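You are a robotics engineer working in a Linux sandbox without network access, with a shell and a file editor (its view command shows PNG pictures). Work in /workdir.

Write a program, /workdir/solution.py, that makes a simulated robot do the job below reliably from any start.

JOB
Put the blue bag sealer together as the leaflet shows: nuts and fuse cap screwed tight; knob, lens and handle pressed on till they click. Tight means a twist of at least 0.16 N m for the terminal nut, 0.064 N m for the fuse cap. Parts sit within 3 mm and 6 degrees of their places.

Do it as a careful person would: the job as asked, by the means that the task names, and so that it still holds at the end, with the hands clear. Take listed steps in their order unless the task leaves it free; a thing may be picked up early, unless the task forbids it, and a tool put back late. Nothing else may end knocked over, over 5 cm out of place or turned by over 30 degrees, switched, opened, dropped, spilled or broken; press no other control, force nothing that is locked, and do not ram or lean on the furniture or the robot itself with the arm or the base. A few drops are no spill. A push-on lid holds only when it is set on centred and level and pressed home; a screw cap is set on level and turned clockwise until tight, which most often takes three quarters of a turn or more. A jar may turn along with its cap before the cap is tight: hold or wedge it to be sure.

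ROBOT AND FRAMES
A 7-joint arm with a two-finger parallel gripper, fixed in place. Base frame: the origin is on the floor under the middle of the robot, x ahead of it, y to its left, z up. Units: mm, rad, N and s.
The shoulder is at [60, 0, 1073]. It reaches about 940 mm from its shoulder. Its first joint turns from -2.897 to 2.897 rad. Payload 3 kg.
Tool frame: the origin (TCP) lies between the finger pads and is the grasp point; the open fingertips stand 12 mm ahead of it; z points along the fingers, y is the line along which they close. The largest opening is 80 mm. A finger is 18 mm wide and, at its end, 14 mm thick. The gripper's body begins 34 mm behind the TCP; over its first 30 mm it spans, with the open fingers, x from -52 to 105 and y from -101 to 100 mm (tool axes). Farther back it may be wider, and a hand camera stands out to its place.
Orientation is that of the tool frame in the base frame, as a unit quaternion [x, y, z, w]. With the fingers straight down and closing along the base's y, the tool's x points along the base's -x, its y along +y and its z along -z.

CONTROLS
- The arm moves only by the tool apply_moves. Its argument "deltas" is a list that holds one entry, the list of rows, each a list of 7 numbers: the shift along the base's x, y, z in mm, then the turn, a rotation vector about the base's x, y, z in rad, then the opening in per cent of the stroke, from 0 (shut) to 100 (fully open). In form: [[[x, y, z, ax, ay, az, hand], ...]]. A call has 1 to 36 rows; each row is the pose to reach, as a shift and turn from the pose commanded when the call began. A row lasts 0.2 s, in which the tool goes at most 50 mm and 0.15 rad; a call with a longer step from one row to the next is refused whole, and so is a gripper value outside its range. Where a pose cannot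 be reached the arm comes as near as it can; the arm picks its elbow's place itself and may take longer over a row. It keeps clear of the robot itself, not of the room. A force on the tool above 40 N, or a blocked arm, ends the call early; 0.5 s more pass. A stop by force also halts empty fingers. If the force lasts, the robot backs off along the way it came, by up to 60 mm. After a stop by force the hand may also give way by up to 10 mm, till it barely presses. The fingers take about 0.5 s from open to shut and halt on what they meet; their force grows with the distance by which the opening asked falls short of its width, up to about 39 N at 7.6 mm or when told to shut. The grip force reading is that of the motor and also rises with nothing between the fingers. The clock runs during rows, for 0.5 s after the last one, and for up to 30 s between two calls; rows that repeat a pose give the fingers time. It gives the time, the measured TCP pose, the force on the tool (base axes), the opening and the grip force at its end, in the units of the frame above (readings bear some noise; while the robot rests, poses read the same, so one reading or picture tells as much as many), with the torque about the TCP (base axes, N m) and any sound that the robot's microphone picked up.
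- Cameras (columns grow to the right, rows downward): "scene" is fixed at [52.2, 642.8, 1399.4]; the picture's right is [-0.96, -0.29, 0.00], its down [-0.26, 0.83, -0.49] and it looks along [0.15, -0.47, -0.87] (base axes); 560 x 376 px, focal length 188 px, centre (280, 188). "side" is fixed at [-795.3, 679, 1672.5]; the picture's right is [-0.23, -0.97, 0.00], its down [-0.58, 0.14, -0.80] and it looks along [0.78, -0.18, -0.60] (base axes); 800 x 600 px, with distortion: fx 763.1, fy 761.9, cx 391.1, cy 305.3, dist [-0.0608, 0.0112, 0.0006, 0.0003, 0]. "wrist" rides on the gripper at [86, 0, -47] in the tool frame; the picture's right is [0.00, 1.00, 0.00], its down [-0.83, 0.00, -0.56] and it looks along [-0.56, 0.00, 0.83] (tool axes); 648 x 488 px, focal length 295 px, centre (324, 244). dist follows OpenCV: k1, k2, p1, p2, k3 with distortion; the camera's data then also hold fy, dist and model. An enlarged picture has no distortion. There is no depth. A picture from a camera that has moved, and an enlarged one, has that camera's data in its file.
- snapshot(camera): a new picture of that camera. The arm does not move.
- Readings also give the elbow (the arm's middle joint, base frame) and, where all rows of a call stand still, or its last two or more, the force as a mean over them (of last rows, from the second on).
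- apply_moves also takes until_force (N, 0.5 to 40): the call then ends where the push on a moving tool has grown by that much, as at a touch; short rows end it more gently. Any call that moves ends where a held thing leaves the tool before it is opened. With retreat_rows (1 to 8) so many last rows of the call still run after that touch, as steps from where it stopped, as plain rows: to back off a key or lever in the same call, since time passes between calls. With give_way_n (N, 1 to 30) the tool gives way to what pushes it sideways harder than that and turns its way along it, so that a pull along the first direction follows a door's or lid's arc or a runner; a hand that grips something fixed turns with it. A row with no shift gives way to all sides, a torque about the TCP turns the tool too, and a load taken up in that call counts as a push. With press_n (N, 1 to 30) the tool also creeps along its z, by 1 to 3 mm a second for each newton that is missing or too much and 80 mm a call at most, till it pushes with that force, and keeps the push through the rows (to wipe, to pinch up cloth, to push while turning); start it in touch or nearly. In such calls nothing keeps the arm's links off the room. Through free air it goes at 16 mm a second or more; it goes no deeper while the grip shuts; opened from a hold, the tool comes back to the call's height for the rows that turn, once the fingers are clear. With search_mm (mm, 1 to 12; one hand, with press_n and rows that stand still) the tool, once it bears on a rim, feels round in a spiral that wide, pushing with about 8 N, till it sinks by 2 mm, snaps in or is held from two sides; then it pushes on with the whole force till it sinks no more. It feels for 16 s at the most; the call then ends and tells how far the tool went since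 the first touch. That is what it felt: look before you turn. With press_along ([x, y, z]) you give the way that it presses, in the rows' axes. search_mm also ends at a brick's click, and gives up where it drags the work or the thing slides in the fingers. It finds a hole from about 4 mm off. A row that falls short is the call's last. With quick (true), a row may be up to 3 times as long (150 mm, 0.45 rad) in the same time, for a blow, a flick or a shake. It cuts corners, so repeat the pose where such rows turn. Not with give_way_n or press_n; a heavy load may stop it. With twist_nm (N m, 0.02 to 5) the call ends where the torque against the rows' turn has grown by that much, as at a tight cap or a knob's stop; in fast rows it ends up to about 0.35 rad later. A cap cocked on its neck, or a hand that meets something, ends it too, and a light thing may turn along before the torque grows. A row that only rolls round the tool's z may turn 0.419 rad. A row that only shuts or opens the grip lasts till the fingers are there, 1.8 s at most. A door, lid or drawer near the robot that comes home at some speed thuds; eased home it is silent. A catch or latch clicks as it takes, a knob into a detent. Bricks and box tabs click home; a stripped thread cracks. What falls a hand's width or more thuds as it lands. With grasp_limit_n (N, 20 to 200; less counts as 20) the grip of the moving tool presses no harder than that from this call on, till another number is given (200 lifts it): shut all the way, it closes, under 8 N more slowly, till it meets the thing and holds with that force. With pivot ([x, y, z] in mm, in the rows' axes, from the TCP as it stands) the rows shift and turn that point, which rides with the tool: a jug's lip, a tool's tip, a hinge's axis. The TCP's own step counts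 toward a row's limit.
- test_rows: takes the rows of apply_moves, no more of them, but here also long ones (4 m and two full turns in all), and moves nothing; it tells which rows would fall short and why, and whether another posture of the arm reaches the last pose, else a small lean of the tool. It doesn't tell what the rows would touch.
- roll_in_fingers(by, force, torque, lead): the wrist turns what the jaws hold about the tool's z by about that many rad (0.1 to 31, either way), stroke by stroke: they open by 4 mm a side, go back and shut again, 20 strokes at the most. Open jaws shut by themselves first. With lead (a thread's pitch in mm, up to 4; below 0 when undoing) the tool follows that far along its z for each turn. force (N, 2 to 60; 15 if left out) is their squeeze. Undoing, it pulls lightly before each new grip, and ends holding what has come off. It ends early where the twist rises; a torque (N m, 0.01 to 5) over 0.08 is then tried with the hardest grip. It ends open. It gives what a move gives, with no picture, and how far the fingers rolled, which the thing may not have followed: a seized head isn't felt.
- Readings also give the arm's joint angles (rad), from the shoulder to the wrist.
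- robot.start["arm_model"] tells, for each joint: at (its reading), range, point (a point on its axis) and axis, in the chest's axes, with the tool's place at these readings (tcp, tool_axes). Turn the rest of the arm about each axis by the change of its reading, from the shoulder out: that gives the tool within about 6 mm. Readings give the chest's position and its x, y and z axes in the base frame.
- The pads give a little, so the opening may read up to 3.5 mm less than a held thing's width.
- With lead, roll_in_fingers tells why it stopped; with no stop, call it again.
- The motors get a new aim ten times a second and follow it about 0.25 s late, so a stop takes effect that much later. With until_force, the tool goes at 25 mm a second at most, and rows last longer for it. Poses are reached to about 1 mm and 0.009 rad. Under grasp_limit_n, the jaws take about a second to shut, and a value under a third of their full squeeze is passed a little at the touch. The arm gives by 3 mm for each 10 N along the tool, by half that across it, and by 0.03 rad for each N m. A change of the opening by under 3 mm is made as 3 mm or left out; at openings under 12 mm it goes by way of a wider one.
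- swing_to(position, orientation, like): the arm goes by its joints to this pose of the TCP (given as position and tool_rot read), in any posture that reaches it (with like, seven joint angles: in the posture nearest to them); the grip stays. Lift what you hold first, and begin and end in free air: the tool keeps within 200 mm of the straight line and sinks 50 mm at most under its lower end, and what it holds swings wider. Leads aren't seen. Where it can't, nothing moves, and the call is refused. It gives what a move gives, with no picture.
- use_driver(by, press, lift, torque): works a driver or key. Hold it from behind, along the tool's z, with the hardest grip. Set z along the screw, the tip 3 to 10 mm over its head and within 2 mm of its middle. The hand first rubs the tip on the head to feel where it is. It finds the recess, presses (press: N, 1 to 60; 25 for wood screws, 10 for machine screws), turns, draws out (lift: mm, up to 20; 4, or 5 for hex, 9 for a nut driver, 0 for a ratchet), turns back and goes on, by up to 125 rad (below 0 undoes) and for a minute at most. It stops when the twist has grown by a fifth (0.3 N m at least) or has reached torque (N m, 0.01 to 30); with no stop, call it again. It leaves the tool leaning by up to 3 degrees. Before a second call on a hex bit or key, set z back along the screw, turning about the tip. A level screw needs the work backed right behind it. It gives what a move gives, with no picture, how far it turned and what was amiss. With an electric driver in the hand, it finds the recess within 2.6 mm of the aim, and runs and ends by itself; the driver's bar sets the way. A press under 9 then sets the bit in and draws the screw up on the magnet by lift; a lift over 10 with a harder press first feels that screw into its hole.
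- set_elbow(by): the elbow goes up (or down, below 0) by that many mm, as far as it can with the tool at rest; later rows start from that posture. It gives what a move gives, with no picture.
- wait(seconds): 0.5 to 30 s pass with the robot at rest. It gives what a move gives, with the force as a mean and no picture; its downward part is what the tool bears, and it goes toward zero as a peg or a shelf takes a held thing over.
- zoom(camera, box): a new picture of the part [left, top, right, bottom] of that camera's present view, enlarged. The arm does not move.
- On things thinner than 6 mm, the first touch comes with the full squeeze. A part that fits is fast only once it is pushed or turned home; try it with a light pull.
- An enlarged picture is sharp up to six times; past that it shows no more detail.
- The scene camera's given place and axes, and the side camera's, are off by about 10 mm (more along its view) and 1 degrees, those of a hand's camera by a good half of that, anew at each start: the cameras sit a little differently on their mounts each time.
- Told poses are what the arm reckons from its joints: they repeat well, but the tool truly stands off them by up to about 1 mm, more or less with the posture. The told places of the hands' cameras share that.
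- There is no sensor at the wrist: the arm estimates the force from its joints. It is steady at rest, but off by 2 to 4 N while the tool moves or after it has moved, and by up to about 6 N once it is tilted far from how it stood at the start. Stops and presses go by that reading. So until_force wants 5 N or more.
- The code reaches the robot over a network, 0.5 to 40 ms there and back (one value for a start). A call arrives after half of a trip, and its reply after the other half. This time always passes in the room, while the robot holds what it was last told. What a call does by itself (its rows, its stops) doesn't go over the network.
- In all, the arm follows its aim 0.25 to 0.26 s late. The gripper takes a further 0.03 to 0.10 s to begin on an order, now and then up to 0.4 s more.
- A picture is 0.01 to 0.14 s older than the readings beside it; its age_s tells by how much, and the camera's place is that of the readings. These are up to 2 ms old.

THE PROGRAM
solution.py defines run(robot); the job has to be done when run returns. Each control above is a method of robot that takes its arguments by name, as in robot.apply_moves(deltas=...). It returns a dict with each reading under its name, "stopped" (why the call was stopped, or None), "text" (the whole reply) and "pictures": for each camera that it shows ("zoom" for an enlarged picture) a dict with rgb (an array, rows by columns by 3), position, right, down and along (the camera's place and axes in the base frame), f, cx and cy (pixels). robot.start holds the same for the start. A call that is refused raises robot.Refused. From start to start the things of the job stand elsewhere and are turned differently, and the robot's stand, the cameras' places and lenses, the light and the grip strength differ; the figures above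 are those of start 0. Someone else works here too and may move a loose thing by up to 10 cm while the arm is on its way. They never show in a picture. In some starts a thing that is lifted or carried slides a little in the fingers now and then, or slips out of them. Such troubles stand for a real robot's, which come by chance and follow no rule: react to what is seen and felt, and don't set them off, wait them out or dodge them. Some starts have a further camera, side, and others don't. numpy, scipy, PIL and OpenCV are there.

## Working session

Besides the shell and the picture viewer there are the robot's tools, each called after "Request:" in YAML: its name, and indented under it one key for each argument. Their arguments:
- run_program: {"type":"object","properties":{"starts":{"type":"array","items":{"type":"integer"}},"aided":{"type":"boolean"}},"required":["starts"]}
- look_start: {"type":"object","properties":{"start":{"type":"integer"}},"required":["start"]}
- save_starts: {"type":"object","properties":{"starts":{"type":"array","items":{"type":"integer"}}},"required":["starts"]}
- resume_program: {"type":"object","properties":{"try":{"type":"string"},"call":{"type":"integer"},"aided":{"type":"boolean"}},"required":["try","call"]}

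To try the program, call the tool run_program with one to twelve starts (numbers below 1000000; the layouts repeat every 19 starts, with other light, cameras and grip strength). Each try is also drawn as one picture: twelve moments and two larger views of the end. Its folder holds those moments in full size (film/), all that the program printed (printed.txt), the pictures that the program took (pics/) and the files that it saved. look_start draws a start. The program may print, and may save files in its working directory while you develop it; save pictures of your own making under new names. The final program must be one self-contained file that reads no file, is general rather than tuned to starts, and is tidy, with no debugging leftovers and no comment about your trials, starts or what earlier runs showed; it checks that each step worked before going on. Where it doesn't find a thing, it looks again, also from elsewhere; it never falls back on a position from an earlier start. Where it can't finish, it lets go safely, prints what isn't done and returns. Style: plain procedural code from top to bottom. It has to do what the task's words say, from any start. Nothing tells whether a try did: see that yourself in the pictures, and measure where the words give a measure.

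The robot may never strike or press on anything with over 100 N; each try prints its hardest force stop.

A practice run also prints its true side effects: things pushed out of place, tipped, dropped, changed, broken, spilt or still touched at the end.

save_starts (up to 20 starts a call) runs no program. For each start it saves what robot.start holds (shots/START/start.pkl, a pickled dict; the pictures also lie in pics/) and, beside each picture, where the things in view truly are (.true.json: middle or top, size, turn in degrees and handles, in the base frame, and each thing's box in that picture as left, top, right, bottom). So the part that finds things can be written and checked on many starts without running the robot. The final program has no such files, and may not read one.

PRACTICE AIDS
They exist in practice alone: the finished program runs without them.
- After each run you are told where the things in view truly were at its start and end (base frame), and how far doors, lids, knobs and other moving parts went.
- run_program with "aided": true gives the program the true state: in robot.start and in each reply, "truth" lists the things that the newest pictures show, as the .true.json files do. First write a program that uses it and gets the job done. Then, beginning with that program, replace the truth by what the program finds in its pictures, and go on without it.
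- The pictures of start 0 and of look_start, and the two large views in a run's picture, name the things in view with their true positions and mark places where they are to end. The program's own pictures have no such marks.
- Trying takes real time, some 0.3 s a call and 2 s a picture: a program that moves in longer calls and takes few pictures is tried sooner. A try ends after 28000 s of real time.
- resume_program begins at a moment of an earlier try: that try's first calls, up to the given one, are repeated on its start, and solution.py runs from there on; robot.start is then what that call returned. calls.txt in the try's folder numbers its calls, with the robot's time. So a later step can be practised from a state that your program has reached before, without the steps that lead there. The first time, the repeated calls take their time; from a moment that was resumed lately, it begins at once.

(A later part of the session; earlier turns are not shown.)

```bash
cd /workdir && cat src/00* src/10_geometry.py src/20_edges.py 2>/dev/null
```

```text
import cv2
import numpy as np
from scipy.optimize import least_squares
from scipy.spatial.transform import Rotation


# ---------------------------------------------------------------- poses (4 x 4 matrices, mm and rad)

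UP = np.array([0.0, 0.0, 1.0])


def pose(shift=(0, 0, 0), turn=(0, 0, 0)):
    T = np.eye(4)
    T[:3, :3] = Rotation.from_rotvec(turn).as_matrix()
    T[:3, 3] = shift
    return T


def level_pose(place, yaw):
    return pose(place, (0, 0, yaw))


def inverse(T):
    return np.linalg.inv(T)


def apply(T, points):
    return np.asarray(points, float) @ T[:3, :3].T + T[:3, 3]


def yaw_of(T):
    return np.arctan2(T[1, 0], T[0, 0])


def turn_of(T):
    return Rotation.from_matrix(T[:3, :3]).as_rotvec()


def wrap(angle):
    return (angle + np.pi) % (2 * np.pi) - np.pi


def unit(vectors):
    return vectors / np.maximum(np.linalg.norm(vectors, axis=-1, keepdims=True), 1e-9)


def grid_of(*axes):
    return np.array(np.meshgrid(*axes)).reshape(len(axes), -1).T



# ---------------------------------------------------------------- outlines of shapes
# A shape is a list of edges ("line", "ring", "flank") and of solids that hide edges ("box", "rod").

def line(a, b):
    return [("line", np.array(a, float), np.array(b, float))]


def ring(centre, radius, axis=2):
    return [("ring", np.array(centre, float), radius, axis)]


def solid_box(low, high):
    return [("box", np.array(low, float), np.array(high, float))]


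def solid_rod(foot, radius, length, axis=2):
    return [("rod", np.array(foot, float), radius, length, axis)]


def flank(foot, radius, length, axis=2):
    foot = np.array(foot, float)
    return [("flank", foot, foot + length * np.eye(3)[axis], radius)]


def rod(foot, radius, length, axis=2, bevel=(0, 0)):
    """A cylinder whose top is bevelled by (width, height)."""
    top = np.array(foot, float) + length * np.eye(3)[axis]
    shape = flank(foot, radius, length - bevel[1], axis) + solid_rod(foot, radius, length - bevel[1], axis)
    shape += ring(foot, radius, axis) + ring(top - bevel[1] * np.eye(3)[axis], radius, axis)
    if bevel[1]:
        shape += ring(top, radius - bevel[0], axis) + solid_rod(foot, radius - bevel[0], length, axis)
    return shape


def block(low, high, fillet=0.0):
    """A box, with sharp or rounded edges."""
    low, high = np.array(low, float) + fillet, np.array(high, float) - fillet
    shape = [] if fillet else solid_box(low, high)
    for axis in range(3):
        if fillet:
            shape += solid_box(low - fillet * np.eye(3)[axis], high + fillet * np.eye(3)[axis])
        for first in (low, high):
            for second in (low, high):
                a = low.copy()
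                a[(axis + 1) % 3], a[(axis + 2) % 3] = first[(axis + 1) % 3], second[(axis + 2) % 3]
                length = high[axis] - low[axis]
                shape += flank(a, fillet, length, axis) if fillet else line(a, a + length * np.eye(3)[axis])
    return shape


def outline(shape, eye, step):
    """Points on the edges as seen from the eye, their directions and the number of their edge."""
    points, ways, owners = [], [], []
    for number, (kind, start, *rest) in enumerate(shape):
        if kind == "ring":
            radius, axis = rest
            count = max(12, int(2 * np.pi * radius / step))
            angle = (np.arange(count) + 0.5) * 2 * np.pi / count
            a, b = np.eye(3)[(axis + 1) % 3], np.eye(3)[(axis + 2) % 3]
            P = start + radius * (np.outer(np.cos(angle), a) + np.outer(np.sin(angle), b))
            D = np.outer(-np.sin(angle), a) + np.outer(np.cos(angle), b)
        elif kind in ("line", "flank"):
            span = rest[0] - start
            count = int(np.clip(np.linalg.norm(span) / step, 2, 50))
            P = start + np.outer((np.arange(count) + 0.5) / count, span)
            way = unit(span)
            if kind == "flank":
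                toward = eye - start - way * ((eye - start) @ way)
                sine = min(rest[1] / np.linalg.norm(toward), 0.99)
                ahead, aside = unit(toward) * sine, np.cross(way, unit(toward)) * np.sqrt(1 - sine ** 2)
                P = np.vstack([P + rest[1] * (ahead + aside), P + rest[1] * (ahead - aside)])
            D = np.tile(way, (len(P), 1))
        else:
            continue
        points.append(P)
        ways.append(D)
        owners.append(np.full(len(P), number))
    return np.vstack(points), np.vstack(ways), np.concatenate(owners)


def surface_points(shape, step=3.0):
    """Points all over the solids of the shape."""
    clouds = []
    for kind, start, *rest in shape:
        if kind not in ("box", "rod"):
            continue
        across = np.arange(3) != rest[2] if kind == "rod" else np.zeros(3, bool)
        low, high = start - rest[0] * across, start + np.where(across, *rest[:2]) if kind == "rod" else rest[0]
        points = grid_of(*(np.linspace(a, b, 2 + int((b - a) / step)) for a, b in zip(low, high)))
        points = points[((points == low) | (points == high)).any(axis=1)]
        outward = (points - start) * across
        excess = np.maximum(np.linalg.norm(outward, axis=1, keepdims=True) - rest[0], 0)
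        clouds.append(points - excess * unit(outward))
    points = np.vstack(clouds)
    return points[np.unique(np.round(points / 2), axis=0, return_index=True)[1]]


def hidden(shape, points, eye, margin):
    """Which points have a solid of the shape, grown by the margin, between them and the eye."""
    rays = eye - points
    rays = np.where(np.abs(rays) < 1e-9, 1e-9, rays)
    covered = np.zeros(len(points), bool)
    for kind, start, *rest in shape:
        if kind == "box":
            a, b = (start - margin - points) / rays, (rest[0] + margin - points) / rays
            near, far = np.minimum(a, b).max(axis=1), np.maximum(a, b).min(axis=1)
        elif kind == "rod":
            radius, length, axis = rest
            across = [(axis + 1) % 3, (axis + 2) % 3]
            offset, ray = (points - start)[:, across], rays[:, across]
            square, mixed = (ray ** 2).sum(axis=1), (offset * ray).sum(axis=1)
            root = np.sqrt(np.maximum(mixed ** 2 - square * ((offset ** 2).sum(axis=1) - (radius + margin) ** 2), 0))
            a = (start[axis] - margin - points[:, axis]) / rays[:, axis]
            b = (start[axis] + length + margin - points[:, axis]) / rays[:, axis]
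            near = np.maximum((-mixed - root) / square, np.minimum(a, b))
            far = np.minimum((-mixed + root) / square, np.maximum(a, b))
        else:
            continue
        covered |= (far > np.maximum(near, 0)) & (near < 1)
    return covered


# ---------------------------------------------------------------- fitting a shape to pictures
# A view holds a picture ("rgb", with "tones" for edges and "colours"), its lens ("f", "centre"), the camera's
# pose ("camera") and the shapes that may stand in the way ("screens": pairs of shape and pose).

def tones_of(rgb):
    red, green, blue = cv2.split(cv2.GaussianBlur(rgb.astype(np.float32), (0, 0), 0.8))
    return cv2.merge([(red + 2 * green + blue) / 4, 0.8 * (red - green), 0.7 * (blue - green)])


def colours_of(rgb):
    red, green, blue = cv2.split(np.log(cv2.GaussianBlur(rgb.astype(np.float32), (0, 0), 1.0) + 4))
    colours = cv2.merge([green, red - green, blue - green])
    tint = np.linalg.norm(colours[::4, ::4, 1:], axis=2)
    return colours - np.median(colours[::4, ::4][tint <= max(0.3, np.percentile(tint, 10))], axis=0)


def project(view, points):
    local = apply(inverse(view["camera"]), points)
    depth = np.maximum(local[..., 2:], 1.0)
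    return local[..., :2] / depth * view["f"] + view["centre"]


def in_picture(view, pixels, border=4):
    height, width = view["rgb"].shape[:2]
    return ((pixels > border) & (pixels < (width - 1 - border, height - 1 - border))).all(axis=-1)


def sample(image, pixels):
    pixels = np.asarray(pixels, np.float32)
    values = cv2.remap(image, pixels.reshape(len(pixels), -1, 2), None, cv2.INTER_LINEAR,
                       borderMode=cv2.BORDER_REPLICATE)
    return values.reshape(pixels.shape[:-1] + image.shape[2:])


def seen_edges(view, shape, T, step, screens=()):
    """The shape's visible edge points (in its own frame), their pixels, and the edges' normals there."""
    eye = view["camera"][:3, 3]
    own_eye = apply(inverse(T), eye)
    points, ways, owners = outline(shape, own_eye, step)
    placed = apply(T, points)
    pixels = project(view, placed)
    along = project(view, apply(T, points + 0.1 * ways)) - pixels
    scale = view["f"] / np.linalg.norm(placed - eye, axis=1)
    keep = in_picture(view, pixels) & (np.linalg.norm(along, axis=1) > 0.02 * scale)
    keep &= ~hidden(shape, points, own_eye, -0.12)
    for other, place in list(view["screens"]) + list(screens):
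        back = inverse(place)
        keep &= ~hidden(other, apply(back, placed), apply(back, eye), 0.0)
    along = unit(along[keep])
    return {"view": view, "points": points[keep], "pixels": pixels[keep], "owners": owners[keep],
            "normals": np.c_[-along[:, 1], along[:, 0]], "scale": scale[keep]}


def contrast_across(edges, reach):
    """The picture's contrast at whole-pixel offsets of -reach to reach across each edge point."""
    normals = edges["normals"][:, None, None, :]
    offsets = np.arange(-reach - 1, reach + 2)[None, :, None, None]
    sideways = np.array([-2.0, -1.0, 0.0, 1.0, 2.0])[None, None, :, None] * normals[..., ::-1] * (1, -1)
    profile = sample(edges["view"]["tones"], edges["pixels"][:, None, None, :] + offsets * normals + sideways)
    profile = profile.mean(axis=2)
    return np.linalg.norm(profile[:, 2:] - profile[:, :-2], axis=2) / 2


def edge_candidates(edges, reach):
    """The three most marked edges across each point: their offsets in pixels and their weights."""
    contrast = contrast_across(edges, reach + 1)
    before, middle, after = contrast[:, :-2], contrast[:, 1:-1], contrast[:, 2:]
    floor = np.maximum(1.5, 0.2 * middle.max(axis=1, keepdims=True))
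    strength = np.where((middle >= before) & (middle > after) & (middle > floor), middle, 0)
    offsets = np.arange(-reach, reach + 1) + 0.5 * (after - before) / np.maximum(2 * middle - before - after, 1e-6)
    best = np.argsort(-strength, axis=1)[:, :3]
    strength = np.take_along_axis(strength, best, axis=1)
    return np.take_along_axis(offsets, best, axis=1), strength ** 2 / (strength ** 2 + 16.0)


def edge_motion(edges, T):
    """Pixels that each edge point moves across its edge per mm and rad of the shape's own motion."""
    motion = []
    for change in np.diag([0.1, 0.1, 0.1, 1e-3, 1e-3, 1e-3]):
        moved = project(edges["view"], apply(T @ pose(change[:3], change[3:]), edges["points"]))
        motion.append(((moved - edges["pixels"]) * edges["normals"]).sum(axis=1) / change.sum())
    return np.array(motion).T


def fit(shape, start, views, freedom, reach=2.0, step=1.5, screens=(), ends=0.0):
    """Moves the shape onto the edges in the views. Freedom is the expected error of the start pose
    along and about the shape's own axes, reach the distance in mm over which edges attract it.
    Returns the pose and the share of the outline that lies on an edge, in which the edges across
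    the shape's x axis count more by the weight "ends"."""
    T, share = start, 0.0
    stiffness = 1 / np.maximum(np.array(freedom, float), 1e-6) ** 2
    for width in np.geomspace(reach, 0.25, 5):
        found = []
        for view in views:
            edges = seen_edges(view, shape, T, step, screens)
            if len(edges["points"]):
                spread = np.maximum(width * edges["scale"], 1.0)
                found.append((*edge_candidates(edges, int(1.5 * np.median(spread)) + 2), edge_motion(edges, T),
                              spread, np.hypot(0.6, 0.15 * edges["scale"])))
        if not found:
            return start, 0.0
        offsets, strength, motion, spread, noise = (np.concatenate(part) for part in zip(*found))
        gone = inverse(start) @ T
        gone, change = np.r_[gone[:3, 3], turn_of(gone)], np.zeros(6)
        for _ in range(6):
            gap = offsets - (motion @ change)[:, None]
            weight = strength * np.exp(-(gap / spread[:, None]) ** 2)
            weight /= (weight.sum(axis=1, keepdims=True) + 0.2) * (4 * noise[:, None] ** 2)
            change = np.linalg.solve(motion.T @ (motion * weight.sum(axis=1)[:, None]) + np.diag(stiffness),
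                                     motion.T @ (weight * offsets).sum(axis=1) - stiffness * gone)
        T = T @ pose(change[:3], change[3:])
        across = motion[:, 0] ** 2 / np.maximum((motion[:, :3] ** 2).sum(axis=1), 1e-9)
        share = float(np.average((strength * (np.abs(gap) < 1.5 * noise[:, None])).max(axis=1), weights=1 + ends * across))
    return T, share


def fit_near_or_far(shape, near, far, view, freedom, screens, step=1.5):
    """Fits the shape from the pose that is expected and from another one, which has to do clearly better."""
    fits = [fit(shape, start, [view], freedom, step=step, screens=screens) for start in (near, far)]
    return fits[1] if fits[1][1] > max(fits[0][1] + 0.08, 0.45) else fits[0]


def edge_field(tones, spread):
    """How clearly edges run, and which way (as a doubled angle), within about so many pixels of each pixel."""
    tones = cv2.GaussianBlur(tones, (0, 0), 0.5 + 0.25 * spread)
    dx, dy = (cv2.Sobel(tones, cv2.CV_32F, *order, scale=(1 + 0.4 * spread) / 8) for order in ((1, 0), (0, 1)))
    xx, yy, xy = (cv2.GaussianBlur(product.sum(axis=2), (0, 0), 0.6 * spread) for product in (dx * dx, dy * dy, dx * dy))
    return np.dstack([xx - yy, 2 * xy]) / (xx + yy + 12.0)[..., None]


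def scan(shape, start, views, span, cell, turns=((0, 0, 0),), screens=(), frame=None):
    """Tries the shape on a grid of shifts up to span, for each of the turns, and returns the best pose.
    Shifts and turns are along and about the frame's axes, or else the shape's own."""
    frame = start if frame is None else frame
    axes = [np.arange(-np.ceil(half / cell), np.ceil(half / cell) + 1) * cell for half in span]
    shifts = grid_of(*axes) @ frame[:3, :3].T
    fields, best = {}, (-np.inf, start)
    for turn in turns:
        T, score = frame @ pose(turn=turn) @ inverse(frame) @ start, np.zeros(len(shifts))
        for number, view in enumerate(views):
            edges = seen_edges(view, shape, T, 1.5, screens)
            if len(edges["points"]) < 8:
                continue
            if number not in fields:
                fields[number] = edge_field(view["tones"], max(1.0, 0.6 * cell * np.median(edges["scale"])))
            some = slice(None, None, 1 + len(edges["points"]) // 250)
            across, along = edges["normals"][some].T
            pixels = project(view, apply(T, edges["points"][some])[:, None] + shifts)
            field = sample(fields[number], pixels) * in_picture(view, pixels)[..., None]
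            score += (field[..., 0].T @ (across ** 2 - along ** 2) + field[..., 1].T @ (2 * across * along)) / len(across)
        if score.max() > best[0]:
            best = (score.max(), pose(shifts[score.argmax()]) @ T)
    return best[1]
```

```bash
cd /workdir && cat src/30_shapes.py src/32_calib.py src/34_finding.py
```

```text
# ---------------------------------------------------------------- the sealer's parts
# The case's frame: x from the hinge to the free end, y from the controls to the back, z up from the counter.
# Every part has its origin in the middle of its underside; the hinge pin in the middle of its head.

STROKE = 80.0
DECK = 60.0
STRIP_Y = 12.0
STUD_X = (-75.0, 145.0)
STRIP_X = 35.0
RAIL_Y = (STRIP_Y + 21.5, STRIP_Y - 21.5)
CONTROL_Y = -36.0
FUSE_X, TIMER_X, LAMP_X = -60.0, 35.0, 115.0
HINGE_X, HINGE_Z = -138.0, 96.0
TAB_X = 109.8
RIM = 13.0


def case_shape():
    shape = block((-165, -52.5, 5), (165, 52.5, DECK + 0.2), 4.2)
    for x in STUD_X:
        shape += rod((x, STRIP_Y, DECK), 2.8, 20, bevel=(0.8, 0.8))
    for x in (STRIP_X - 60, STRIP_X + 60):
        for y in RAIL_Y:
            shape += rod((x, y, DECK), 1.95, 12.1, bevel=(0.8, 0.8))
    shape += rod((FUSE_X, CONTROL_Y, DECK + 0.2), 7.5, 18) + ring((FUSE_X, CONTROL_Y, DECK + 18.2), 4.5)
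    shape += ring((TIMER_X, CONTROL_Y, DECK + 2.2), 7) + rod((TIMER_X, CONTROL_Y, DECK + 2.2), 2.9, 10.9, bevel=(0.8, 0.8))
    shape += ring((LAMP_X, CONTROL_Y, DECK + 1.1), 9.1) + rod((LAMP_X, CONTROL_Y, DECK + 1.1), 4, 8.8, bevel=(1, 1))
    for y in (STRIP_Y - 22.7, STRIP_Y + 18.9):
        shape += block((HINGE_X - 19.9, y, DECK + 0.2), (HINGE_X + 19.9, y + 3.8, 110))
        shape += ring((HINGE_X, y, HINGE_Z), 3.75, 1)
    return shape + solid_box((HINGE_X - 18, STRIP_Y - 19, DECK), (HINGE_X + 18, STRIP_Y + 19, 82))


def drilled_strip(length, width, height, pitch, bore):
    return (block((-length / 2, -width / 2, 0), (length / 2, width / 2, height))
            + ring((-pitch / 2, 0, height), bore / 2) + ring((pitch / 2, 0, height), bore / 2))


def element_shape():
    shape = block((-102, -3, 0), (102, 3, 1))
    for x in (-110, 110):
        shape += block((x - 8, -8, 0), (x + 8, 8, 1)) + ring((x, 0, 1), 3.5)
    return shape


def arm_shape():
    return (block((-149.8, -17.9, 0), (-126.2, 17.9, 35)) + block((-126.2, -18, 15), (150, 18, 35), 2.3)
            + ring((HINGE_X, -17.9, 25), 3.6, 1) + ring((HINGE_X, 17.9, 25), 3.6, 1)
            + block((TAB_X - 12, -6, 35), (TAB_X + 12, 6, 42.7)) + solid_box((-57, -5.5, 0), (126, 5.5, 15)))


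def pin_shape():
    return ring((0, -7.5, 0), 6.5, 1) + rod((0, -5.2, 0), 8, 12.7, 1) + rod((0, 7.5, 0), 3, 56, 1, bevel=(1.6, 3.7))


def tray_shape(half_length):
    shape = solid_box((-half_length, -115, 3), (half_length, 115, 4))
    for side in (-1, 1):
        shape += line((side * (half_length - 0.4), -105, RIM), (side * (half_length - 0.4), 105, RIM))
        shape += line((10 - half_length, side * 114.8, RIM), (half_length - 10, side * 114.8, RIM))
        shape += solid_box((side * (half_length - 1.5) - 1.5, -115, 4), (side * (half_length - 1.5) + 1.5, 115, RIM))
        shape += solid_box((-half_length, side * 113.5 - 1.5, 4), (half_length, side * 113.5 + 1.5, RIM))
    return shape


SHAPES = {
    "case": case_shape(),
    "bar": drilled_strip(240, 22, 8, 220, 7.2),
    "element": element_shape(),
    "nut": rod((0, 0, 3), 11.55, 10) + ring((0, 0, 13), 3.3) + rod((0, 0, 0), 7, 3) + ring((0, 0, 0), 3.3),
    "cover": block((-95, -14.2, 0), (95, 14.2, 9.7)),
    "rail": drilled_strip(159.8, 13, 9, 120, 5.6),
    "fuse": rod((0, 0, 0), 3.1, 32, bevel=(0.5, 0.5)) + ring((0, 0, 26.3), 3.1) + ring((0, 0, 5.7), 3.1),
    "cap": rod((0, 0, 0), 11.65, 26.9, bevel=(1.15, 2.5)) + ring((0, 0, 0), 8.2),
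    "knob": rod((0, 0, 0), 12.5, 17, bevel=(1.5, 5)) + ring((0, 0, 0), 3.4),
    "lens": rod((0, 0, 0), 8.5, 13.2, bevel=(1.0, 3.5)) + solid_rod((0, 0, 0), 5, 14.8) + ring((0, 0, 0), 4.4),
    "arm": arm_shape(),
    "pin": pin_shape(),
    "handle": block((-36.1, -23, 0), (36.1, 23, 14.2)) + block((-36.1, -23.2, 9), (36.1, 23.2, 19.4), 5),
    "tray": tray_shape(105),
    "rack": tray_shape(140) + solid_box((-54, -100, 4), (-46, 100, 12)) + solid_box((46, -100, 4), (54, 100, 12)),
    "stand": block((-9.7, -9.7, 0), (9.7, 9.7, 12.5), 0.8),
}

BODIES = {name: surface_points(shape) for name, shape in SHAPES.items()}
MIDDLES = {name: (body.min(axis=0) + body.max(axis=0)) / 2 for name, body in BODIES.items()}
REVERSIBLE = ("bar", "element", "rail", "fuse")
LONG = ("bar", "element", "cover", "rail", "arm")

# The turn about its upright after which a thing looks the same; 0 for round things.
PERIODS = {"case": 2 * np.pi, "arm": 2 * np.pi, "pin": 2 * np.pi, "stand": np.pi / 2,
           "bar": np.pi, "element": np.pi, "cover": np.pi, "rail": np.pi, "handle": np.pi,
           "tray": np.pi, "rack": np.pi, "nut": 0, "fuse": 0, "cap": 0, "knob": 0, "lens": 0}

# Colours against the picture's grey, as the middle and spread of log green, log red/green and log blue/green.
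COLOURS = {
    "blue": ((0.1, -0.35, 0.35), (0.8, 0.2, 0.17)),
    "pale": ((0.8, 0.0, 0.03), (0.5, 0.13, 0.17)),
    "steel": ((0.5, 0.0, 0.03), (0.9, 0.13, 0.17)),
    "grey": ((0.2, -0.03, 0.05), (0.5, 0.12, 0.12)),
    "black": ((-0.7, -0.03, 0.06), (0.5, 0.14, 0.14)),
    "tan": ((0.4, 0.24, -0.32), (0.7, 0.12, 0.14)),
    "copper": ((-0.2, 0.5, -0.48), (0.9, 0.16, 0.2)),
    "brass": ((0.2, 0.25, -1.0), (0.9, 0.18, 0.35)),
    "red": ((-0.8, 1.4, 0.0), (0.9, 0.5, 0.35)),
}

# What a thing shows from above: colour, height, and patches (x, y, half length, half width, corner radius).
FACES = {
    "case": ("blue", DECK, [(0, 0, 165, 52, 4)]),
    "bar": ("pale", 8, [(0, 0, 120, 11, 1)]),
    "element": ("copper", 1, [(-110, 0, 8, 8, 1), (110, 0, 8, 8, 1)]),
    "nut": ("brass", 13, [(0, 0, 11.5, 11.5, 11.5)]),
    "cover": ("tan", 9.7, [(0, 0, 95, 14, 1)]),
    "rail": ("pale", 9, [(0, 0, 80, 6.5, 1)]),
    "fuse": ("steel", 32, [(0, 0, 3.1, 3.1, 3.1)]),
    "cap": ("black", 26, [(0, 0, 11.5, 11.5, 11.5)]),
    "knob": ("pale", 16, [(0, 0, 12, 12, 12)]),
    "lens": ("red", 11, [(0, 0, 8.5, 8.5, 8.5)]),
    "arm": ("blue", 35, [(0, 0, 150, 18, 2)]),
    "pin": ("black", 0, [(0, 0, 8, 7.5, 2)]),
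    "handle": ("black", 16, [(0, 0, 36, 23, 2)]),
    "tray": ("grey", RIM, [(0, 0, 104.6, 114.8, 12)]),
    "rack": ("grey", RIM, [(0, 0, 139.6, 114.8, 12)]),
    "stand": ("tan", 12.5, [(0, 0, 9.7, 9.7, 1)]),
}


def pad_edges(width):
    shape = []
    for side in (-1, 1):
        inner, rear, joint, outer = (side * (width / 2 + depth) for depth in (1.5, 8.4, 9.33, 14.15))
        shape += line((9, joint, -5), (9, joint, 6)) + line((9, inner, -5.86), (9, joint, -5.86))
        shape += line((9, inner, 9.47), (9, outer, 9.47))
        shape += line((8, rear, -5.86), (-8, rear, -5.67)) + line((-9, inner, -5.67), (-9, rear, -5.67))
    return shape


def finger_shape(width):
    shape = []
    for side in (-1, 1):
        for inner, outer, half, back, front in ((0.3, 14.5, 9.8, -7, 11.5), (5, 20, 11, -20, -6), (10, 30, 12, -45, -16)):
            y = sorted((side * (width / 2 + inner), side * (width / 2 + outer)))
            shape += solid_box((-half, y[0], back), (half, y[1], front))
    return shape


def free_of_fingers(view):
    """A mask of the picture that leaves the fingers out."""
    mask = np.full(view["rgb"].shape[:2], 255, np.uint8)
    fingers, tool = view["screens"][0]
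    for _, low, high in fingers:
        corners = grid_of(*np.c_[low - 2, high + 2])
        cv2.fillConvexPoly(mask, cv2.convexHull(project(view, apply(tool, corners)).astype(np.int32)), 0)
    return mask


# ---------------------------------------------------------------- the counter's height and the camera's mount

def plan_view(view, frame, low, high, cell, layer="rgb"):
    """The picture redrawn as seen square on to the frame's x-y plane, and where it has anything to show."""
    x, y = np.meshgrid(np.arange(low[0], high[0], cell), np.arange(low[1], high[1], cell))
    points = apply(frame, np.dstack([x, y, np.zeros_like(x)]))
    pixels = project(view, points)
    shown = in_picture(view, pixels) & (apply(inverse(view["camera"]), points)[..., 2] > 20)
    shown &= sample(view["free"], pixels) > 254
    return sample(view[layer], pixels), shown


def texture_of(rgb):
    grey = np.log(cv2.cvtColor(rgb, cv2.COLOR_RGB2GRAY).astype(np.float32) + 8)
    grey = cv2.GaussianBlur(grey, (0, 0), 0.8) - cv2.GaussianBlur(grey, (0, 0), 12)
    return np.clip(128 + 200 * grey, 0, 255).astype(np.uint8)


def rays_through(view, pixels):
    local = np.c_[(np.asarray(pixels) - view["centre"]) / view["f"], np.ones(len(pixels))]
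    return unit(local @ view["camera"][:3, :3].T)


def matched_points(first, second):
    """The places of the marks that both views show."""
    finder = cv2.SIFT_create(3000, contrastThreshold=0.02)
    (keys_a, marks_a), (keys_b, marks_b) = (finder.detectAndCompute(texture_of(view["rgb"]), view["free"])
                                            for view in (first, second))
    if min(len(keys_a), len(keys_b)) < 10:
        return np.zeros((0, 3))
    pairs = [a for a, b in cv2.BFMatcher().knnMatch(marks_a, marks_b, k=2) if a.distance < 0.75 * b.distance]
    rays_a = rays_through(first, np.reshape([keys_a[pair.queryIdx].pt for pair in pairs], (-1, 2)))
    rays_b = rays_through(second, np.reshape([keys_b[pair.trainIdx].pt for pair in pairs], (-1, 2)))
    base, across = second["camera"][:3, 3] - first["camera"][:3, 3], np.cross(rays_a, rays_b)
    depth = (np.cross(base, rays_b) * across).sum(axis=1) / np.maximum((across ** 2).sum(axis=1), 1e-9)
    sound = (np.abs(unit(across) @ base) < 3) & (depth > 150) & (depth < 750)
    return first["camera"][:3, 3] + depth[sound, None] * rays_a[sound]


def counter_height(points):
    """The height, well above the floor, at which most of the points lie."""
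    heights = points[points[:, 2] > 300, 2]
    if len(heights) < 20:
        return None
    commonest = heights[np.argmax((np.abs(heights[:, None] - heights) < 8).sum(axis=1))]
    return float(np.median(heights[np.abs(heights - commonest) < 12]))


def backdrop_points(marks):
    """Points all over the leaflet that leans behind the case and the things beside it, from marks in the case's frame."""
    x, y, z = marks[((marks > (0, 70, 20)) & (marks < (430, 350, 300))).all(axis=1)].T
    usual = np.array([80.0, 0.0, 0.58])
    plane = least_squares(lambda p: np.r_[p[0] + p[1] * x + p[2] * z - y, (p - usual) * (0.01, 20, 20)],
                          usual, loss="soft_l1", f_scale=2.0).x
    x, z = grid_of(np.arange(0, 450, 8), np.arange(24, 260, 4)).T
    return np.vstack([np.c_[x, plane[0] + plane[1] * x + plane[2] * z, z],
                      grid_of(np.arange(-200, 0, 8), [160], np.arange(0, 220, 8))])


def counter_matches(views, frame, low, high):
    """Marks on the counter that two views share: the views' numbers and the rays in each camera's frame."""
    plans = [plan_view(view, frame, low, high, 1.0) for view in views]
    plans = [(texture_of(rgb), cv2.erode(shown.astype(np.uint8), np.ones((25, 25)))) for rgb, shown in plans]
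    matches = []
    for i, (image_a, shown_a) in enumerate(plans):
        for j, (image_b, shown_b) in enumerate(plans[:i]):
            here = cv2.goodFeaturesToTrack(cv2.GaussianBlur(image_a, (0, 0), 1.5), 1000, 0.004, 10,
                                           mask=shown_a & shown_b, blockSize=9)
            if here is None:
                continue
            there = cv2.calcOpticalFlowPyrLK(image_a, image_b, here, None, winSize=(25, 25), maxLevel=2)[0]
            back = cv2.calcOpticalFlowPyrLK(image_b, image_a, there, None, winSize=(25, 25), maxLevel=2)[0]
            for a, b, c in zip(here[:, 0], there[:, 0], back[:, 0]):
                if np.linalg.norm(c - a) > 0.3 or np.linalg.norm(b - a) > 40:
                    continue
                patches = cv2.getRectSubPix(image_a, (25, 25), a), cv2.getRectSubPix(image_b, (25, 25), b)
                if cv2.matchTemplate(*patches, cv2.TM_CCOEFF_NORMED)[0, 0] > 0.85:
                    rays = [apply(inverse(views[k]["camera"]) @ frame, (*(spot + low), 0)) for k, spot in ((i, a), (j, b))]
                    matches.append([i, j, *rays[0], *rays[1]])
    return np.array(matches).reshape(-1, 8)


def mount_by_fingers(views, told_mount):
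    """The camera's place on the hand, from where it sees the open fingers."""
    views = [dict(view, camera=told_mount, screens=[]) for view in views]
    pads = scan(pad_edges(STROKE), np.eye(4), views, (24, 18, 24), 1.5)
    pads, share = fit(pad_edges(STROKE), pads, views, (3, 3, 3, 0.02, 0.02, 0.02), reach=1.5, step=0.7)
    return inverse(pads) @ told_mount if share > 0.5 else told_mount


def mount_by_counter(views, matches, mount, height):
    """Turns the mount about the TCP and shifts the counter until the views agree on the counter's marks."""
    tools = np.array([view["tool"] for view in views])

    def misfit(values):
        cameras = tools @ pose(turn=values[:3] / 1000) @ mount
        spots = []
        for numbers, rays in ((matches[:, 0], matches[:, 2:5]), (matches[:, 1], matches[:, 5:])):
            chosen = cameras[numbers.astype(int)]
            rays = np.einsum("nij,nj->ni", chosen[:, :3, :3], rays)
            spots.append(chosen[:, :2, 3] + rays[:, :2] * ((values[3] - chosen[:, 2, 3]) / rays[:, 2])[:, None])
        return np.r_[(spots[0] - spots[1]).ravel(), values[:3] / 10]

    values = np.array([0, 0, 0, height])
    for scale in (4.0, 1.5, 0.5):
        values = least_squares(misfit, values, loss="cauchy", f_scale=scale).x
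    return pose(turn=values[:3] / 1000) @ mount, values[3]


# ---------------------------------------------------------------- finding a thing in pictures

PLAN_CELL = 1.5


def likeness(colours, name):
    middle, spread = COLOURS[FACES[name][0]]
    return np.exp(-0.5 * (((colours - np.float32(middle)) / np.float32(spread)) ** 2).sum(axis=-1))


def face_mask(name, turn):
    """The thing's top face drawn on a grid of plan cells round its origin, and that grid."""
    patches = FACES[name][2]
    reach = int(max(np.hypot(abs(x) + a, abs(y) + b) for x, y, a, b, _ in patches) / PLAN_CELL) + 3
    grid = np.dstack(np.meshgrid(*[np.arange(-reach, reach + 1) * PLAN_CELL] * 2))
    turned = grid @ level_pose((0, 0, 0), turn)[:2, :2]
    outside = [np.linalg.norm(np.maximum(np.abs(turned - (x, y)) - (a - corner, b - corner), 0), axis=2) - corner
               for x, y, a, b, corner in patches]
    return np.clip(0.5 - np.min(outside, axis=0) / PLAN_CELL, 0, 1).astype(np.float32), grid


def face_size(name):
    return max(np.hypot(abs(x) + a, abs(y) + b) for x, y, a, b, _ in FACES[name][2])


def likely_poses(name, views, frame, area, turn_range, count):
    """Level poses on the frame's x-y plane where both the colour and the outline of the top face show."""
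    total, weight = 0.0, 1e-3
    for view in views:
        plans = [plan_view(view, frame @ pose((0, 0, FACES[name][1])), *area, PLAN_CELL, layer)
                 for layer in ("colours", "tones")]
        shown = plans[0][1][..., None].astype(np.float32)
        total = total + shown * np.dstack([likeness(plans[0][0], name), edge_field(plans[1][0], 1.2)])
        weight = weight + shown
    layers = cv2.split(total / weight)
    step = min(0.3, 6.0 / face_size(name))
    limit = min(turn_range, PERIODS[name] / 2, np.pi / 2) if name != "pin" else 0.0
    turns = np.linspace(-limit, limit, 2 * int(np.ceil(limit / step)) + 1)
    scores = []
    for turn in turns:
        mask = face_mask(name, turn)[0]
        dy, dx = np.gradient(cv2.GaussianBlur(mask, (0, 0), 0.7))
        rim = (dx ** 2 + dy ** 2).sum()
        colour, straight, slanted = (cv2.filter2D(layer, -1, kernel, borderType=cv2.BORDER_CONSTANT) for layer, kernel
                                     in zip(layers, (mask / mask.sum(), (dx ** 2 - dy ** 2) / rim, 2 * dx * dy / rim)))
        scores.append(colour * np.maximum(straight + slanted, 0))
    best, chosen, poses = np.max(scores, axis=0), np.argmax(scores, axis=0), []
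    for _ in range(count):
        _, score, _, (column, row) = cv2.minMaxLoc(best)
        if score < 0.01:
            break
        poses.append(frame @ level_pose((*(area[0] + PLAN_CELL * np.array([column, row])), 0), turns[chosen[row, column]]))
        cv2.circle(best, (column, row), int(12 / PLAN_CELL), 0, -1)
    return poses


def inner_points(name, count):
    """About so many points inside the thing, where it has its colour."""
    mask, grid = face_mask(name, 0.0)
    points = grid[mask > 0.99]
    points = points[np.random.default_rng(0).permutation(len(points))[:count]]
    return np.c_[points, np.full(len(points), 0.7 * FACES[name][1])]


def colour_share(name, T, views):
    """How well the thing has its colour, in the view that shows this best."""
    points, shares = apply(T, inner_points(name, 300)), [0.0]
    for view in views:
        pixels = project(view, points)
        shown = in_picture(view, pixels) & (sample(view["free"], pixels) > 254)
        if shown.mean() > 0.25:
            shares.append(float(likeness(sample(view["colours"], pixels[shown]), name).mean()))
    return max(shares)


def facing(views, T, count):
    """The views that have the thing nearest to their middle."""
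    def off_axis(view):
        local = apply(inverse(view["camera"]), T[:3, 3])
        return np.arctan2(np.linalg.norm(local[:2]), local[2])
    return sorted(views, key=off_axis)[:count]


def flipped(name, T):
    return T @ pose(2 * MIDDLES[name], (np.pi, 0, 0))


def righted(name, T):
    """The same pose, told with the thing's upright as near to the vertical as its symmetry allows."""
    if name in REVERSIBLE and T[2, 2] < -0.3:
        T = flipped(name, T)
    if name == "pin":
        return T @ pose(turn=(0, np.arctan2(T[2, 0], T[2, 2]), 0))
    if not PERIODS[name] and abs(T[2, 2]) < 0.999:
        return T @ pose(turn=(0, 0, np.arctan2(T[2, 1], T[2, 0])))
    return T


def telling_turns(name):
    """For each of the thing's axes, whether a turn about it shows."""
    return np.array([True, name != "pin", PERIODS[name] > 0])


def pin_down(name, guess, views, span=(6, 6, 4), turn_range=0.03, screens=()):
    """The pose of a thing that lies near the guess, and how sure that is (0 to 1)."""
    plumb, rise = np.abs(guess[2, :3]), 0.0 if name in ("tray", "rack") else 1.0
    slack = np.where(plumb > 0.9, 0.03, 0.001) if plumb.max() > 0.9998 else np.full(3, 0.05)
    count = int(np.ceil(turn_range * np.abs(BODIES[name]).max() / 3)) * telling_turns(name)[plumb.argmax()]
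    turns = np.outer(np.arange(-count, count + 1) * turn_range / max(count, 1), UP)
    frame = level_pose(guess[:3, 3], yaw_of(guess))
    T = scan(SHAPES[name], guess, views, np.multiply(span, (1, 1, rise)), 2.0, turns, screens, frame)
    T, share = fit(SHAPES[name], T, views, (3, 3, 3 * rise, *slack * telling_turns(name)),
                   screens=screens, ends=6.0 if name in LONG else 0.0)
    return righted(name, T), share * min(1.0, colour_share(name, T, views) / 0.2)


def find(name, views, frame, area, turn_range, doubts=()):
    """The best pose for the thing on the frame's x-y plane, and how sure that is.
    Each doubt is a place and the amount by which a find there counts less."""
    best = (None, 0.0)
    for guess in likely_poses(name, views, frame, area, turn_range, 5 + len(doubts) // 2):
        if name == "pin":
            found = [pin_down(name, guess, facing(views, guess, 3), (4, 4, 4), turn_range)]
        else:
            flips = (0, np.pi) if PERIODS[name] > np.pi else (0,)
            found = [pin_down(name, guess @ pose(turn=(0, 0, flip)), facing(views, guess, 3),
                              turn_range=min(0.15, 3 / face_size(name))) for flip in flips]
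        for T, sure in found:
            sure -= sum(doubt for place, doubt in doubts if np.linalg.norm(T[:2, 3] - place[:2]) < 12)
            best = (T, sure) if sure > best[1] else best
    return best
```

```bash
cd /workdir && cat src/36_hunting.py src/40_robot.py src/45_space.py
```

```text
# ---------------------------------------------------------------- finding a part that may lie any way up

MAP_CELL = 3.0
MAP_LOW, MAP_HIGH = np.array([-800.0, -450.0]), np.array([800.0, 350.0])

# The ways a part can come to rest: its turn, and after how many half turns about the vertical it looks the same.
FLAT, ON_SIDE, ON_BACK, ON_END = (0, 0, 0), (np.pi / 2, 0, 0), (np.pi, 0, 0), (0, np.pi / 2, 0)
ROUND_RESTS = [(FLAT, 0), (ON_END, 2), (ON_BACK, 0)]
RESTS = {
    "bar": [(FLAT, 1), (ON_SIDE, 1)], "rail": [(FLAT, 1), (ON_SIDE, 1)], "element": [(FLAT, 1)],
    "cover": [(FLAT, 1), (ON_SIDE, 2), (ON_BACK, 1)], "fuse": [(FLAT, 0), (ON_END, 1)],
    "nut": ROUND_RESTS, "cap": ROUND_RESTS, "knob": ROUND_RESTS, "lens": ROUND_RESTS,
    "arm": [(FLAT, 2), (ON_SIDE, 2), ((-np.pi / 2, 0, 0), 2)], "pin": [((0, 0, -np.pi / 2), 2), (ON_SIDE, 0)],
    "handle": [(FLAT, 1), (ON_SIDE, 2), (ON_BACK, 1), (ON_END, 2)],
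}


def height_map(points, radius):
    """The greatest height of the points (in the case's frame) within the radius of each cell."""
    points = points[((points[:, :2] > MAP_LOW) & (points[:, :2] < MAP_HIGH)).all(axis=1)]
    columns, rows = np.round((points[:, :2] - MAP_LOW) / MAP_CELL).astype(int).T
    heights = np.zeros(((MAP_HIGH - MAP_LOW) / MAP_CELL).astype(int)[::-1] + 2, np.float32)
    np.maximum.at(heights, (rows, columns), points[:, 2])
    size = 2 * max(1, round(radius / MAP_CELL)) + 1
    return cv2.dilate(heights, cv2.getStructuringElement(cv2.MORPH_ELLIPSE, (size, size)))


def height_at(heights, spots):
    return sample(heights, np.round((spots - MAP_LOW) / MAP_CELL))


def resting_poses(name, rest, yaw, spots, heights):
    """The part's poses with its middle over each of the spots, as it lies on the two highest things under it."""
    body = apply(pose(turn=rest), BODIES[name] - MIDDLES[name])
    half = body[:, 0].max()
    stations = np.linspace(4 - half, half - 4, 2 * int(np.ceil(half / 10))) * (half > 15)
    underside = [body[np.abs(body[:, 0] - station) < 5 + 10 * (half < 15), 2].min() for station in stations]
    needed = height_at(heights, spots[:, None] + np.outer(stations, (np.cos(yaw), np.sin(yaw)))) - underside
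    left, right = grid_of(*np.split(np.arange(len(stations)), 2)).T
    slopes = (needed[:, right] - needed[:, left]) / np.maximum(stations[right] - stations[left], 1)
    levels = needed[:, left] - slopes * stations[left]
    slope = np.take_along_axis(slopes, levels.argmax(axis=1)[:, None], axis=1)
    poses = np.tile(np.eye(4), (len(spots), 1, 1))
    pitched = Rotation.from_rotvec(-np.arctan(slope) * (0, 1, 0)).as_matrix()
    poses[:, :3, :3] = level_pose((0, 0, 0), yaw)[:3, :3] @ pitched @ pose(turn=rest)[:3, :3]
    poses[:, :3, 3] = np.c_[spots, levels.max(axis=1)] - poses[:, :3, :3] @ MIDDLES[name]
    return poses


def rough_scores(name, poses, views, fields, inner):
    """How well each of many like poses has edges where the part has its outline, and its colour inside."""
    edges, colour, weight = 0.0, 0.0, 0.5
    for view, (field, likely) in zip(views, fields):
        eye = apply(inverse(poses[len(poses) // 2]), view["camera"][:3, 3])
        points, ways, _ = outline(SHAPES[name], eye, 3.0)
        shown = np.flatnonzero(~hidden(SHAPES[name], points, eye, -0.12))
        shown = shown[np.linspace(0, len(shown) - 1, min(len(shown), 40)).astype(int)]
        local = (inverse(view["camera"]) @ poses).astype(np.float32).transpose(1, 0, 2).reshape(-1, 4)
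        points = np.c_[np.vstack([points[shown], inner]), np.ones(len(shown) + len(inner))]
        x, y, z = (local @ np.float32(points.T)).reshape(4, len(poses), -1)[:3]
        dx, dy, dz = (local[:, :3] @ np.float32(ways[shown].T)).reshape(4, len(poses), -1)[:3]
        x, y, count = x / np.maximum(z, 1), y / np.maximum(z, 1), len(shown)
        dx, dy = dx - x[:, :count] * dz, dy - y[:, :count] * dz
        columns, rows = (np.float32(view["f"]) * ray + np.float32(centre) for ray, centre in zip((x, y), view["centre"]))
        found = cv2.remap(field, columns[:, :count], rows[:, :count], cv2.INTER_NEAREST)
        along = (found[..., 0] * (dy * dy - dx * dx) - 2 * found[..., 1] * dx * dy) / (dx * dx + dy * dy + 1e-3)
        edges, weight = edges + along.mean(axis=1), weight + found[..., 2].mean(axis=1)
        colour = colour + cv2.remap(likely, columns[:, count:], rows[:, count:], cv2.INTER_NEAREST).mean(axis=1)
    return edges / weight * np.clip(colour / weight / 0.3, 0.1, 1.0)


def likely_rests(name, views, frame, points, centre, radius):
    """The resting poses round the centre (in the frame) that suit the views best, each of them different."""
    cell, inner, found, fields = 4.0 if name in LONG else 2.5, inner_points(name, 12), [], []
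    for view in views:
        scale = view["f"] / np.linalg.norm(view["camera"][:3, 3] - apply(frame, (*centre, 0)))
        field = np.dstack([edge_field(view["tones"], max(1.0, 0.6 * cell * scale)), np.ones_like(view["free"])])
        free = np.float32(view["free"] > 0)
        fields.append((np.float32(field) * free[..., None], likeness(view["colours"], name) * free))
    for rest, period in RESTS[name]:
        half, width, _ = apply(pose(turn=rest), BODIES[name] - MIDDLES[name]).max(axis=0)
        heights = height_map(apply(inverse(frame), points), 3 if name in ("element", "pin") else min(half, width) - 4)
        along, across = (step * np.arange(-(radius // step), radius // step + 1) for step in (max(cell, half / 12), cell))
        grid = grid_of(along, across)
        grid = grid[np.hypot(*grid.T) <= radius]
        for yaw in np.arange(0, period * np.pi + 1e-6, min(0.3, cell / half)):
            poses = frame @ resting_poses(name, rest, yaw, centre + grid @ level_pose((0, 0, 0), -yaw)[:2, :2], heights)
            scores = rough_scores(name, poses, views, fields, inner)
            found += [(scores[best], poses[best], rest) for best in np.argsort(-scores)[:3 if period else 30]]
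    chosen = []
    for _, T, rest in sorted(found, key=lambda candidate: -candidate[0]):
        middle = apply(T, MIDDLES[name])
        alike = [other for other, its_rest in chosen if its_rest == rest
                 and np.linalg.norm(apply(other, MIDDLES[name]) - middle) < (25 if name in LONG else 8)]
        if all((T[:3, :3] * other[:3, :3]).sum() < 2.9 for other in alike) and len(alike) < 3 and len(chosen) < 16:
            chosen.append((T, rest))
    return [T for T, _ in chosen]


def overlap_share(name, T, others):
    """How much of the part would lie inside the other things (pairs of shape and pose)."""
    inside = np.zeros(1, bool)
    for shape, place in others:
        points = apply(inverse(place) @ T, inner_points(name, 60))
        inside = inside | hidden(shape, points, points + 1e-3, -0.3)
    return inside.mean()


def settle(name, guess, views, screens):
    """Like pin_down, for a part that may be propped up on something."""
    T, sure = pin_down(name, guess, views, (4, 4, 4), 0.04 if name in LONG else 0.15, screens)
    pitch, roll = (0.03, 0.2) if name in LONG else (0.25, 0.25)
    tilts = grid_of(roll * np.arange(-2, 3), pitch * np.arange(-2, 3), [0])
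    frame = level_pose(apply(T, MIDDLES[name]), yaw_of(guess) if abs(guess[2, 0]) < 0.9 else 0)
    propped = scan(SHAPES[name], T, views, (4, 4, 6), 2.0, tilts, screens, frame)
    propped, better = pin_down(name, propped, views, (0, 0, 0), 0.0, screens)
    return (propped, better - 0.06) if better - 0.06 > sure else (T, sure)


def hunt(name, views, frame, points, others, centre, radius, doubts=()):
    """The best pose for the part round the centre, lying on the points and clear of the others; and how sure that is."""
    found = []
    for guess in likely_rests(name, views, frame, points, centre, radius):
        found.append(pin_down(name, guess, views, (4, 4, 4), 0.04 if name in LONG else 0.15, others))

    def merit(candidate):
        T, sure = candidate
        sure -= sum(doubt for place, doubt in doubts if np.linalg.norm(T[:2, 3] - place[:2]) < 12)
        return T, sure - overlap_share(name, T, others)

    found = sorted(map(merit, found), key=lambda candidate: -candidate[1])[:4]
    return max(found + [merit(settle(name, T, views, others)) for T, _ in found], key=lambda candidate: candidate[1])


# ---------------------------------------------------------------- moving the arm
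# "job" is a dict with the robot, its last reading, the opening it was last told, and what is known so far.

SHOULDER = np.array([60.0, 0.0, 1073.0])
FINGERTIP = 12.0
TRAVEL_HEIGHT = 160.0
TOUCH = 8.0


class Trouble(Exception):
    """A step did not work out."""


def hand_pose(place, heading, pitch=0.0):
    """Fingers down, with the camera looking along the heading; pitch turns the camera's view downward."""
    return level_pose(place, heading) @ pose(turn=(0, np.pi + pitch, 0))


def shifted(T, shift):
    return pose(shift) @ T


def raised(T, height):
    return shifted(T, (0, 0, height))


def backed(T, distance):
    return T @ pose((0, 0, -distance))


def tilt_of(T):
    """The angle between a thing's upright and the vertical."""
    return np.arccos(np.clip(T[2, 2], -1, 1))


def heading_of(T):
    return np.arctan2(-T[0, 1], T[1, 1])


def azimuth_of(place):
    return np.arctan2(place[1] - SHOULDER[1], place[0] - SHOULDER[0])


def wrist_angle(T):
    """The hand's heading against the arm's, counted from the middle of the last joint's range."""
    return wrap(heading_of(T) - azimuth_of(T[:3, 3]) - np.pi / 4)


def within_reach(T):
    outward = T[:3, 3] - SHOULDER
    wrist = outward - 207 * T[:3, 2] - 88 * unit(outward - T[:3, 2] * (outward @ T[:3, 2]))
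    ahead, aside, _ = level_pose((0, 0, 0), -azimuth_of(T[:3, 3]))[:3, :3] @ T[:3, 2]
    return 215 < np.linalg.norm(wrist) < 708 and ahead < 0.55 and abs(wrist_angle(T)) + abs(aside) < 2.75


def tool_pose(job):
    T = pose(job["reading"]["position"])
    T[:3, :3] = Rotation.from_quat(job["reading"]["tool_rot"]).as_matrix()
    return T


def path_between(start, end, pace, turn_pace, wound=0.0):
    """Poses from start to end, turning the way round that the wrist can go.
    Wound is by how many whole turns the wrist's angle at the start differs from what the pose tells."""
    shift = end[:3, 3] - start[:3, 3]
    spin = wrist_angle(end) - wrist_angle(start) - 2 * np.pi * wound + wrap(azimuth_of(end[:3, 3]) - azimuth_of(start[:3, 3]))
    lean = turn_of(inverse(start) @ level_pose((0, 0, 0), -spin) @ end)
    count = max(1, int(np.ceil(max(np.linalg.norm(shift) / pace, np.hypot(spin, np.linalg.norm(lean)) / turn_pace))))
    poses = []
    for share in np.arange(1, count + 1) / count:
        T = level_pose((0, 0, 0), share * spin) @ start @ pose(turn=share * lean)
        T[:3, 3] = start[:3, 3] + share * shift
        poses.append(T)
    return poses


def command(job, control, **arguments):
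    job["reading"] = getattr(job["robot"], control)(**arguments)
    return job["reading"]


def follow(job, poses, **options):
    """Goes through the poses, one to a row. Returns whether it got through without a stop."""
    while poses:
        here, rows = tool_pose(job), []
        step = poses[0] @ inverse(here)
        if np.linalg.norm(poses[0][:3, 3] - here[:3, 3]) > 49 or np.linalg.norm(turn_of(step)) > 0.149:
            return False
        for T in poses[:36]:
            turn = turn_of(T @ inverse(here))
            if np.linalg.norm(turn) > 2.8:
                break
            rows.append([float(value) for value in (*(T[:3, 3] - here[:3, 3]), *turn, job["opening"])])
        if command(job, "apply_moves", deltas=[rows], **options)["stopped"]:
            return False
        poses = poses[len(rows):]
    return True


def move(job, *targets, pace=40.0, turn_pace=0.12, **options):
    """Goes through the target poses at the pace (mm a row). Returns whether it got there without a stop."""
    poses, start = [], tool_pose(job)
    wound = np.round((-job["reading"]["joint angles"][6] - np.pi / 4 - wrist_angle(start)) / (2 * np.pi))
    for target in targets:
        poses += path_between(start, target, pace, turn_pace, wound) + [target]
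        start, wound = target, 0
    return follow(job, poses, **options)


def stay(job, rows, **options):
    return command(job, "apply_moves", deltas=[[[0.0] * 6 + [job["opening"]]] * rows], **options)


def set_opening(job, width, **options):
    """Opens or shuts the fingers to the width in mm; returns the width they come to."""
    job["opening"] = float(np.clip(100 * width / STROKE, 0, 100))
    return stay(job, 2, **options)["width"]


def at_height(job, T, height):
    """The pose straight above or below T, that far over the counter."""
    return raised(T, job["case"][2, 3] + height - T[2, 3])


def travel(job, target):
    """Goes to the target: straight if it is close by, else up, over everything on the counter, and down."""
    here = tool_pose(job)
    if np.linalg.norm(target[:2, 3] - here[:2, 3]) < 15 and np.linalg.norm(turn_of(inverse(here) @ target)) < 0.15:
        return move(job, target)
    stops = [at_height(job, T, TRAVEL_HEIGHT) for T in (here, target)]
    return move(job, *[stop for stop, T in zip(stops, (here, target)) if stop[2, 3] > T[2, 3] + 1], target)


# ---------------------------------------------------------------- the hand camera

def told_camera(picture):
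    T = pose(picture["position"])
    T[:3, :3] = Rotation.from_matrix(np.c_[picture["right"], picture["down"], picture["along"]]).as_matrix()
    return T


def take_view(job):
    """A picture from the hand camera, with all that is needed to measure in it."""
    picture = job["robot"].snapshot(camera="wrist")["pictures"]["wrist"]
    tool = told_camera(picture) @ inverse(job["told_mount"])
    view = {"rgb": picture["rgb"], "tones": tones_of(picture["rgb"]), "colours": colours_of(picture["rgb"]),
            "f": picture["f"], "centre": np.array([picture["cx"], picture["cy"]]) - 0.5,
            "tool": tool, "screens": [(finger_shape(job["reading"]["width"]), tool)]}
    set_mount([view], job["mount"])
    return view


def set_mount(views, mount):
    for view in views:
        view["camera"] = view["tool"] @ mount
        view["free"] = free_of_fingers(view)


def viewpoint(job, target, heading, pitch, distance):
    """The hand's pose from which the camera looks straight at the target."""
    T = hand_pose((0, 0, 0), heading, pitch)
    camera = T @ job["mount"]
    return shifted(T, target - camera[:3, 3] - distance * camera[:3, 2])


# ---------------------------------------------------------------- keeping clear of things

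MARGIN = 10.0


def other_things(job, part):
    """The name and pose of everything on the counter that has been found, other than the part."""
    return [("case", job["case"])] + [(thing["name"], thing["pose"]) for thing in job["things"]
                                      if thing is not part and thing["pose"] is not None]


def obstacles(job, part):
    """Points on everything, other than the part, that the hand has to keep clear of."""
    return np.vstack([job["backdrop"], *job["bumps"]] + [apply(T, BODIES[name]) for name, T in other_things(job, part)])


def around(points, place, radius):
    return points[np.hypot(*(points[:, :2] - place[:2]).T) < radius]


def hand_blocks(opening, shut=0.0):
    """The fingertips and fingers with the room that they sweep as they shut, the body and the camera:
    how far each spans in x and in y to either side, and its front in z."""
    return [(-9, 9, shut / 2, opening / 2 + 14, FINGERTIP), (-11, 11, shut / 2 + 4, opening / 2 + 28, -8),
            (-35, 35, -101, 101, -38), (-52, 90, -45, 45, -46), (-52, 105, -45, 45, -57)]


def clearance(hand, opening, points, shut=0.0):
    """The least gap between the points and the hand as it comes in to that pose."""
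    x, y, z = apply(inverse(hand), points).T
    return min(np.max([back - x, x - ahead, inner - np.abs(y), np.abs(y) - outer, z - front], axis=0).min(initial=99.0)
               for back, ahead, inner, outer, front in hand_blocks(opening, shut))


def lowest_point(hand, opening):
    """The height of the hand's lowest corner."""
    return min(apply(hand, grid_of((back, ahead), (-outer, outer), [front]))[:, 2].min()
               for back, ahead, _, outer, front in hand_blocks(opening))


def clear_height(job, hand, opening, points, margin=MARGIN):
    """The pose at which the hand, on its way straight up from there, is clear of everything by the margin."""
    points = around(points, hand[:3, 3], 230)
    hand = raised(hand, max(0.0, job["case"][2, 3] + 2 * margin - lowest_point(hand, opening)))
    for _ in range(60):
        gap = clearance(hand, opening, points)
        if gap > margin - 0.5:
            break
        hand = raised(hand, max(2.0, margin - gap))
    return hand


def clear_with_load(job, part, hand, points):
    """The lowest pose straight above or below the hand's at which it and the held part are clear of everything."""
    frame = level_pose((*hand[:2, 3], 0), heading_of(hand))
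    load = apply(inverse(frame) @ hand @ job["held"], BODIES[part["name"]][::5])
    local = apply(inverse(frame), around(points, hand[:3, 3], 260))
    below = ((local[:, :2] > load[:, :2].min(axis=0) - MARGIN) & (local[:, :2] < load[:, :2].max(axis=0) + MARGIN)).all(axis=1)
    ground = local[below, 2].max(initial=job["case"][2, 3] + RIM)
    return clear_height(job, raised(hand, ground + MARGIN - load[:, 2].min()), job["width"], points)


def transport(job, part, target):
    """Takes the held part to over the target, slowly and no higher than it takes to clear what is in the way."""
    here, points = tool_pose(job), obstacles(job, part)
    route = [here]
    if part["name"] in LONG and abs(wrist_angle(target) - wrist_angle(here)) > 1.6:
        route += path_between(here, shifted(target, here[:3, 3] - target[:3, 3]), 12, 0.06)
    route += path_between(route[-1], target, 12, 0.06)
    needed = np.array([clear_with_load(job, part, T, points)[2, 3] for T in route])
    needed[[0, -1]] = np.maximum(needed[[0, -1]], (here[2, 3], target[2, 3]))
    heights = np.minimum(np.maximum.accumulate(needed), np.maximum.accumulate(needed[::-1])[::-1])
    poses = [here]
    for T, before, height, after in zip(route, np.r_[heights[0], heights], heights, np.r_[heights[1:], heights[-1]]):
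        poses += path_between(poses[-1], raised(T, max(before, height, after) - T[2, 3]), 13, 0.07)
    return follow(job, poses[1:] + poses[-1:])
```

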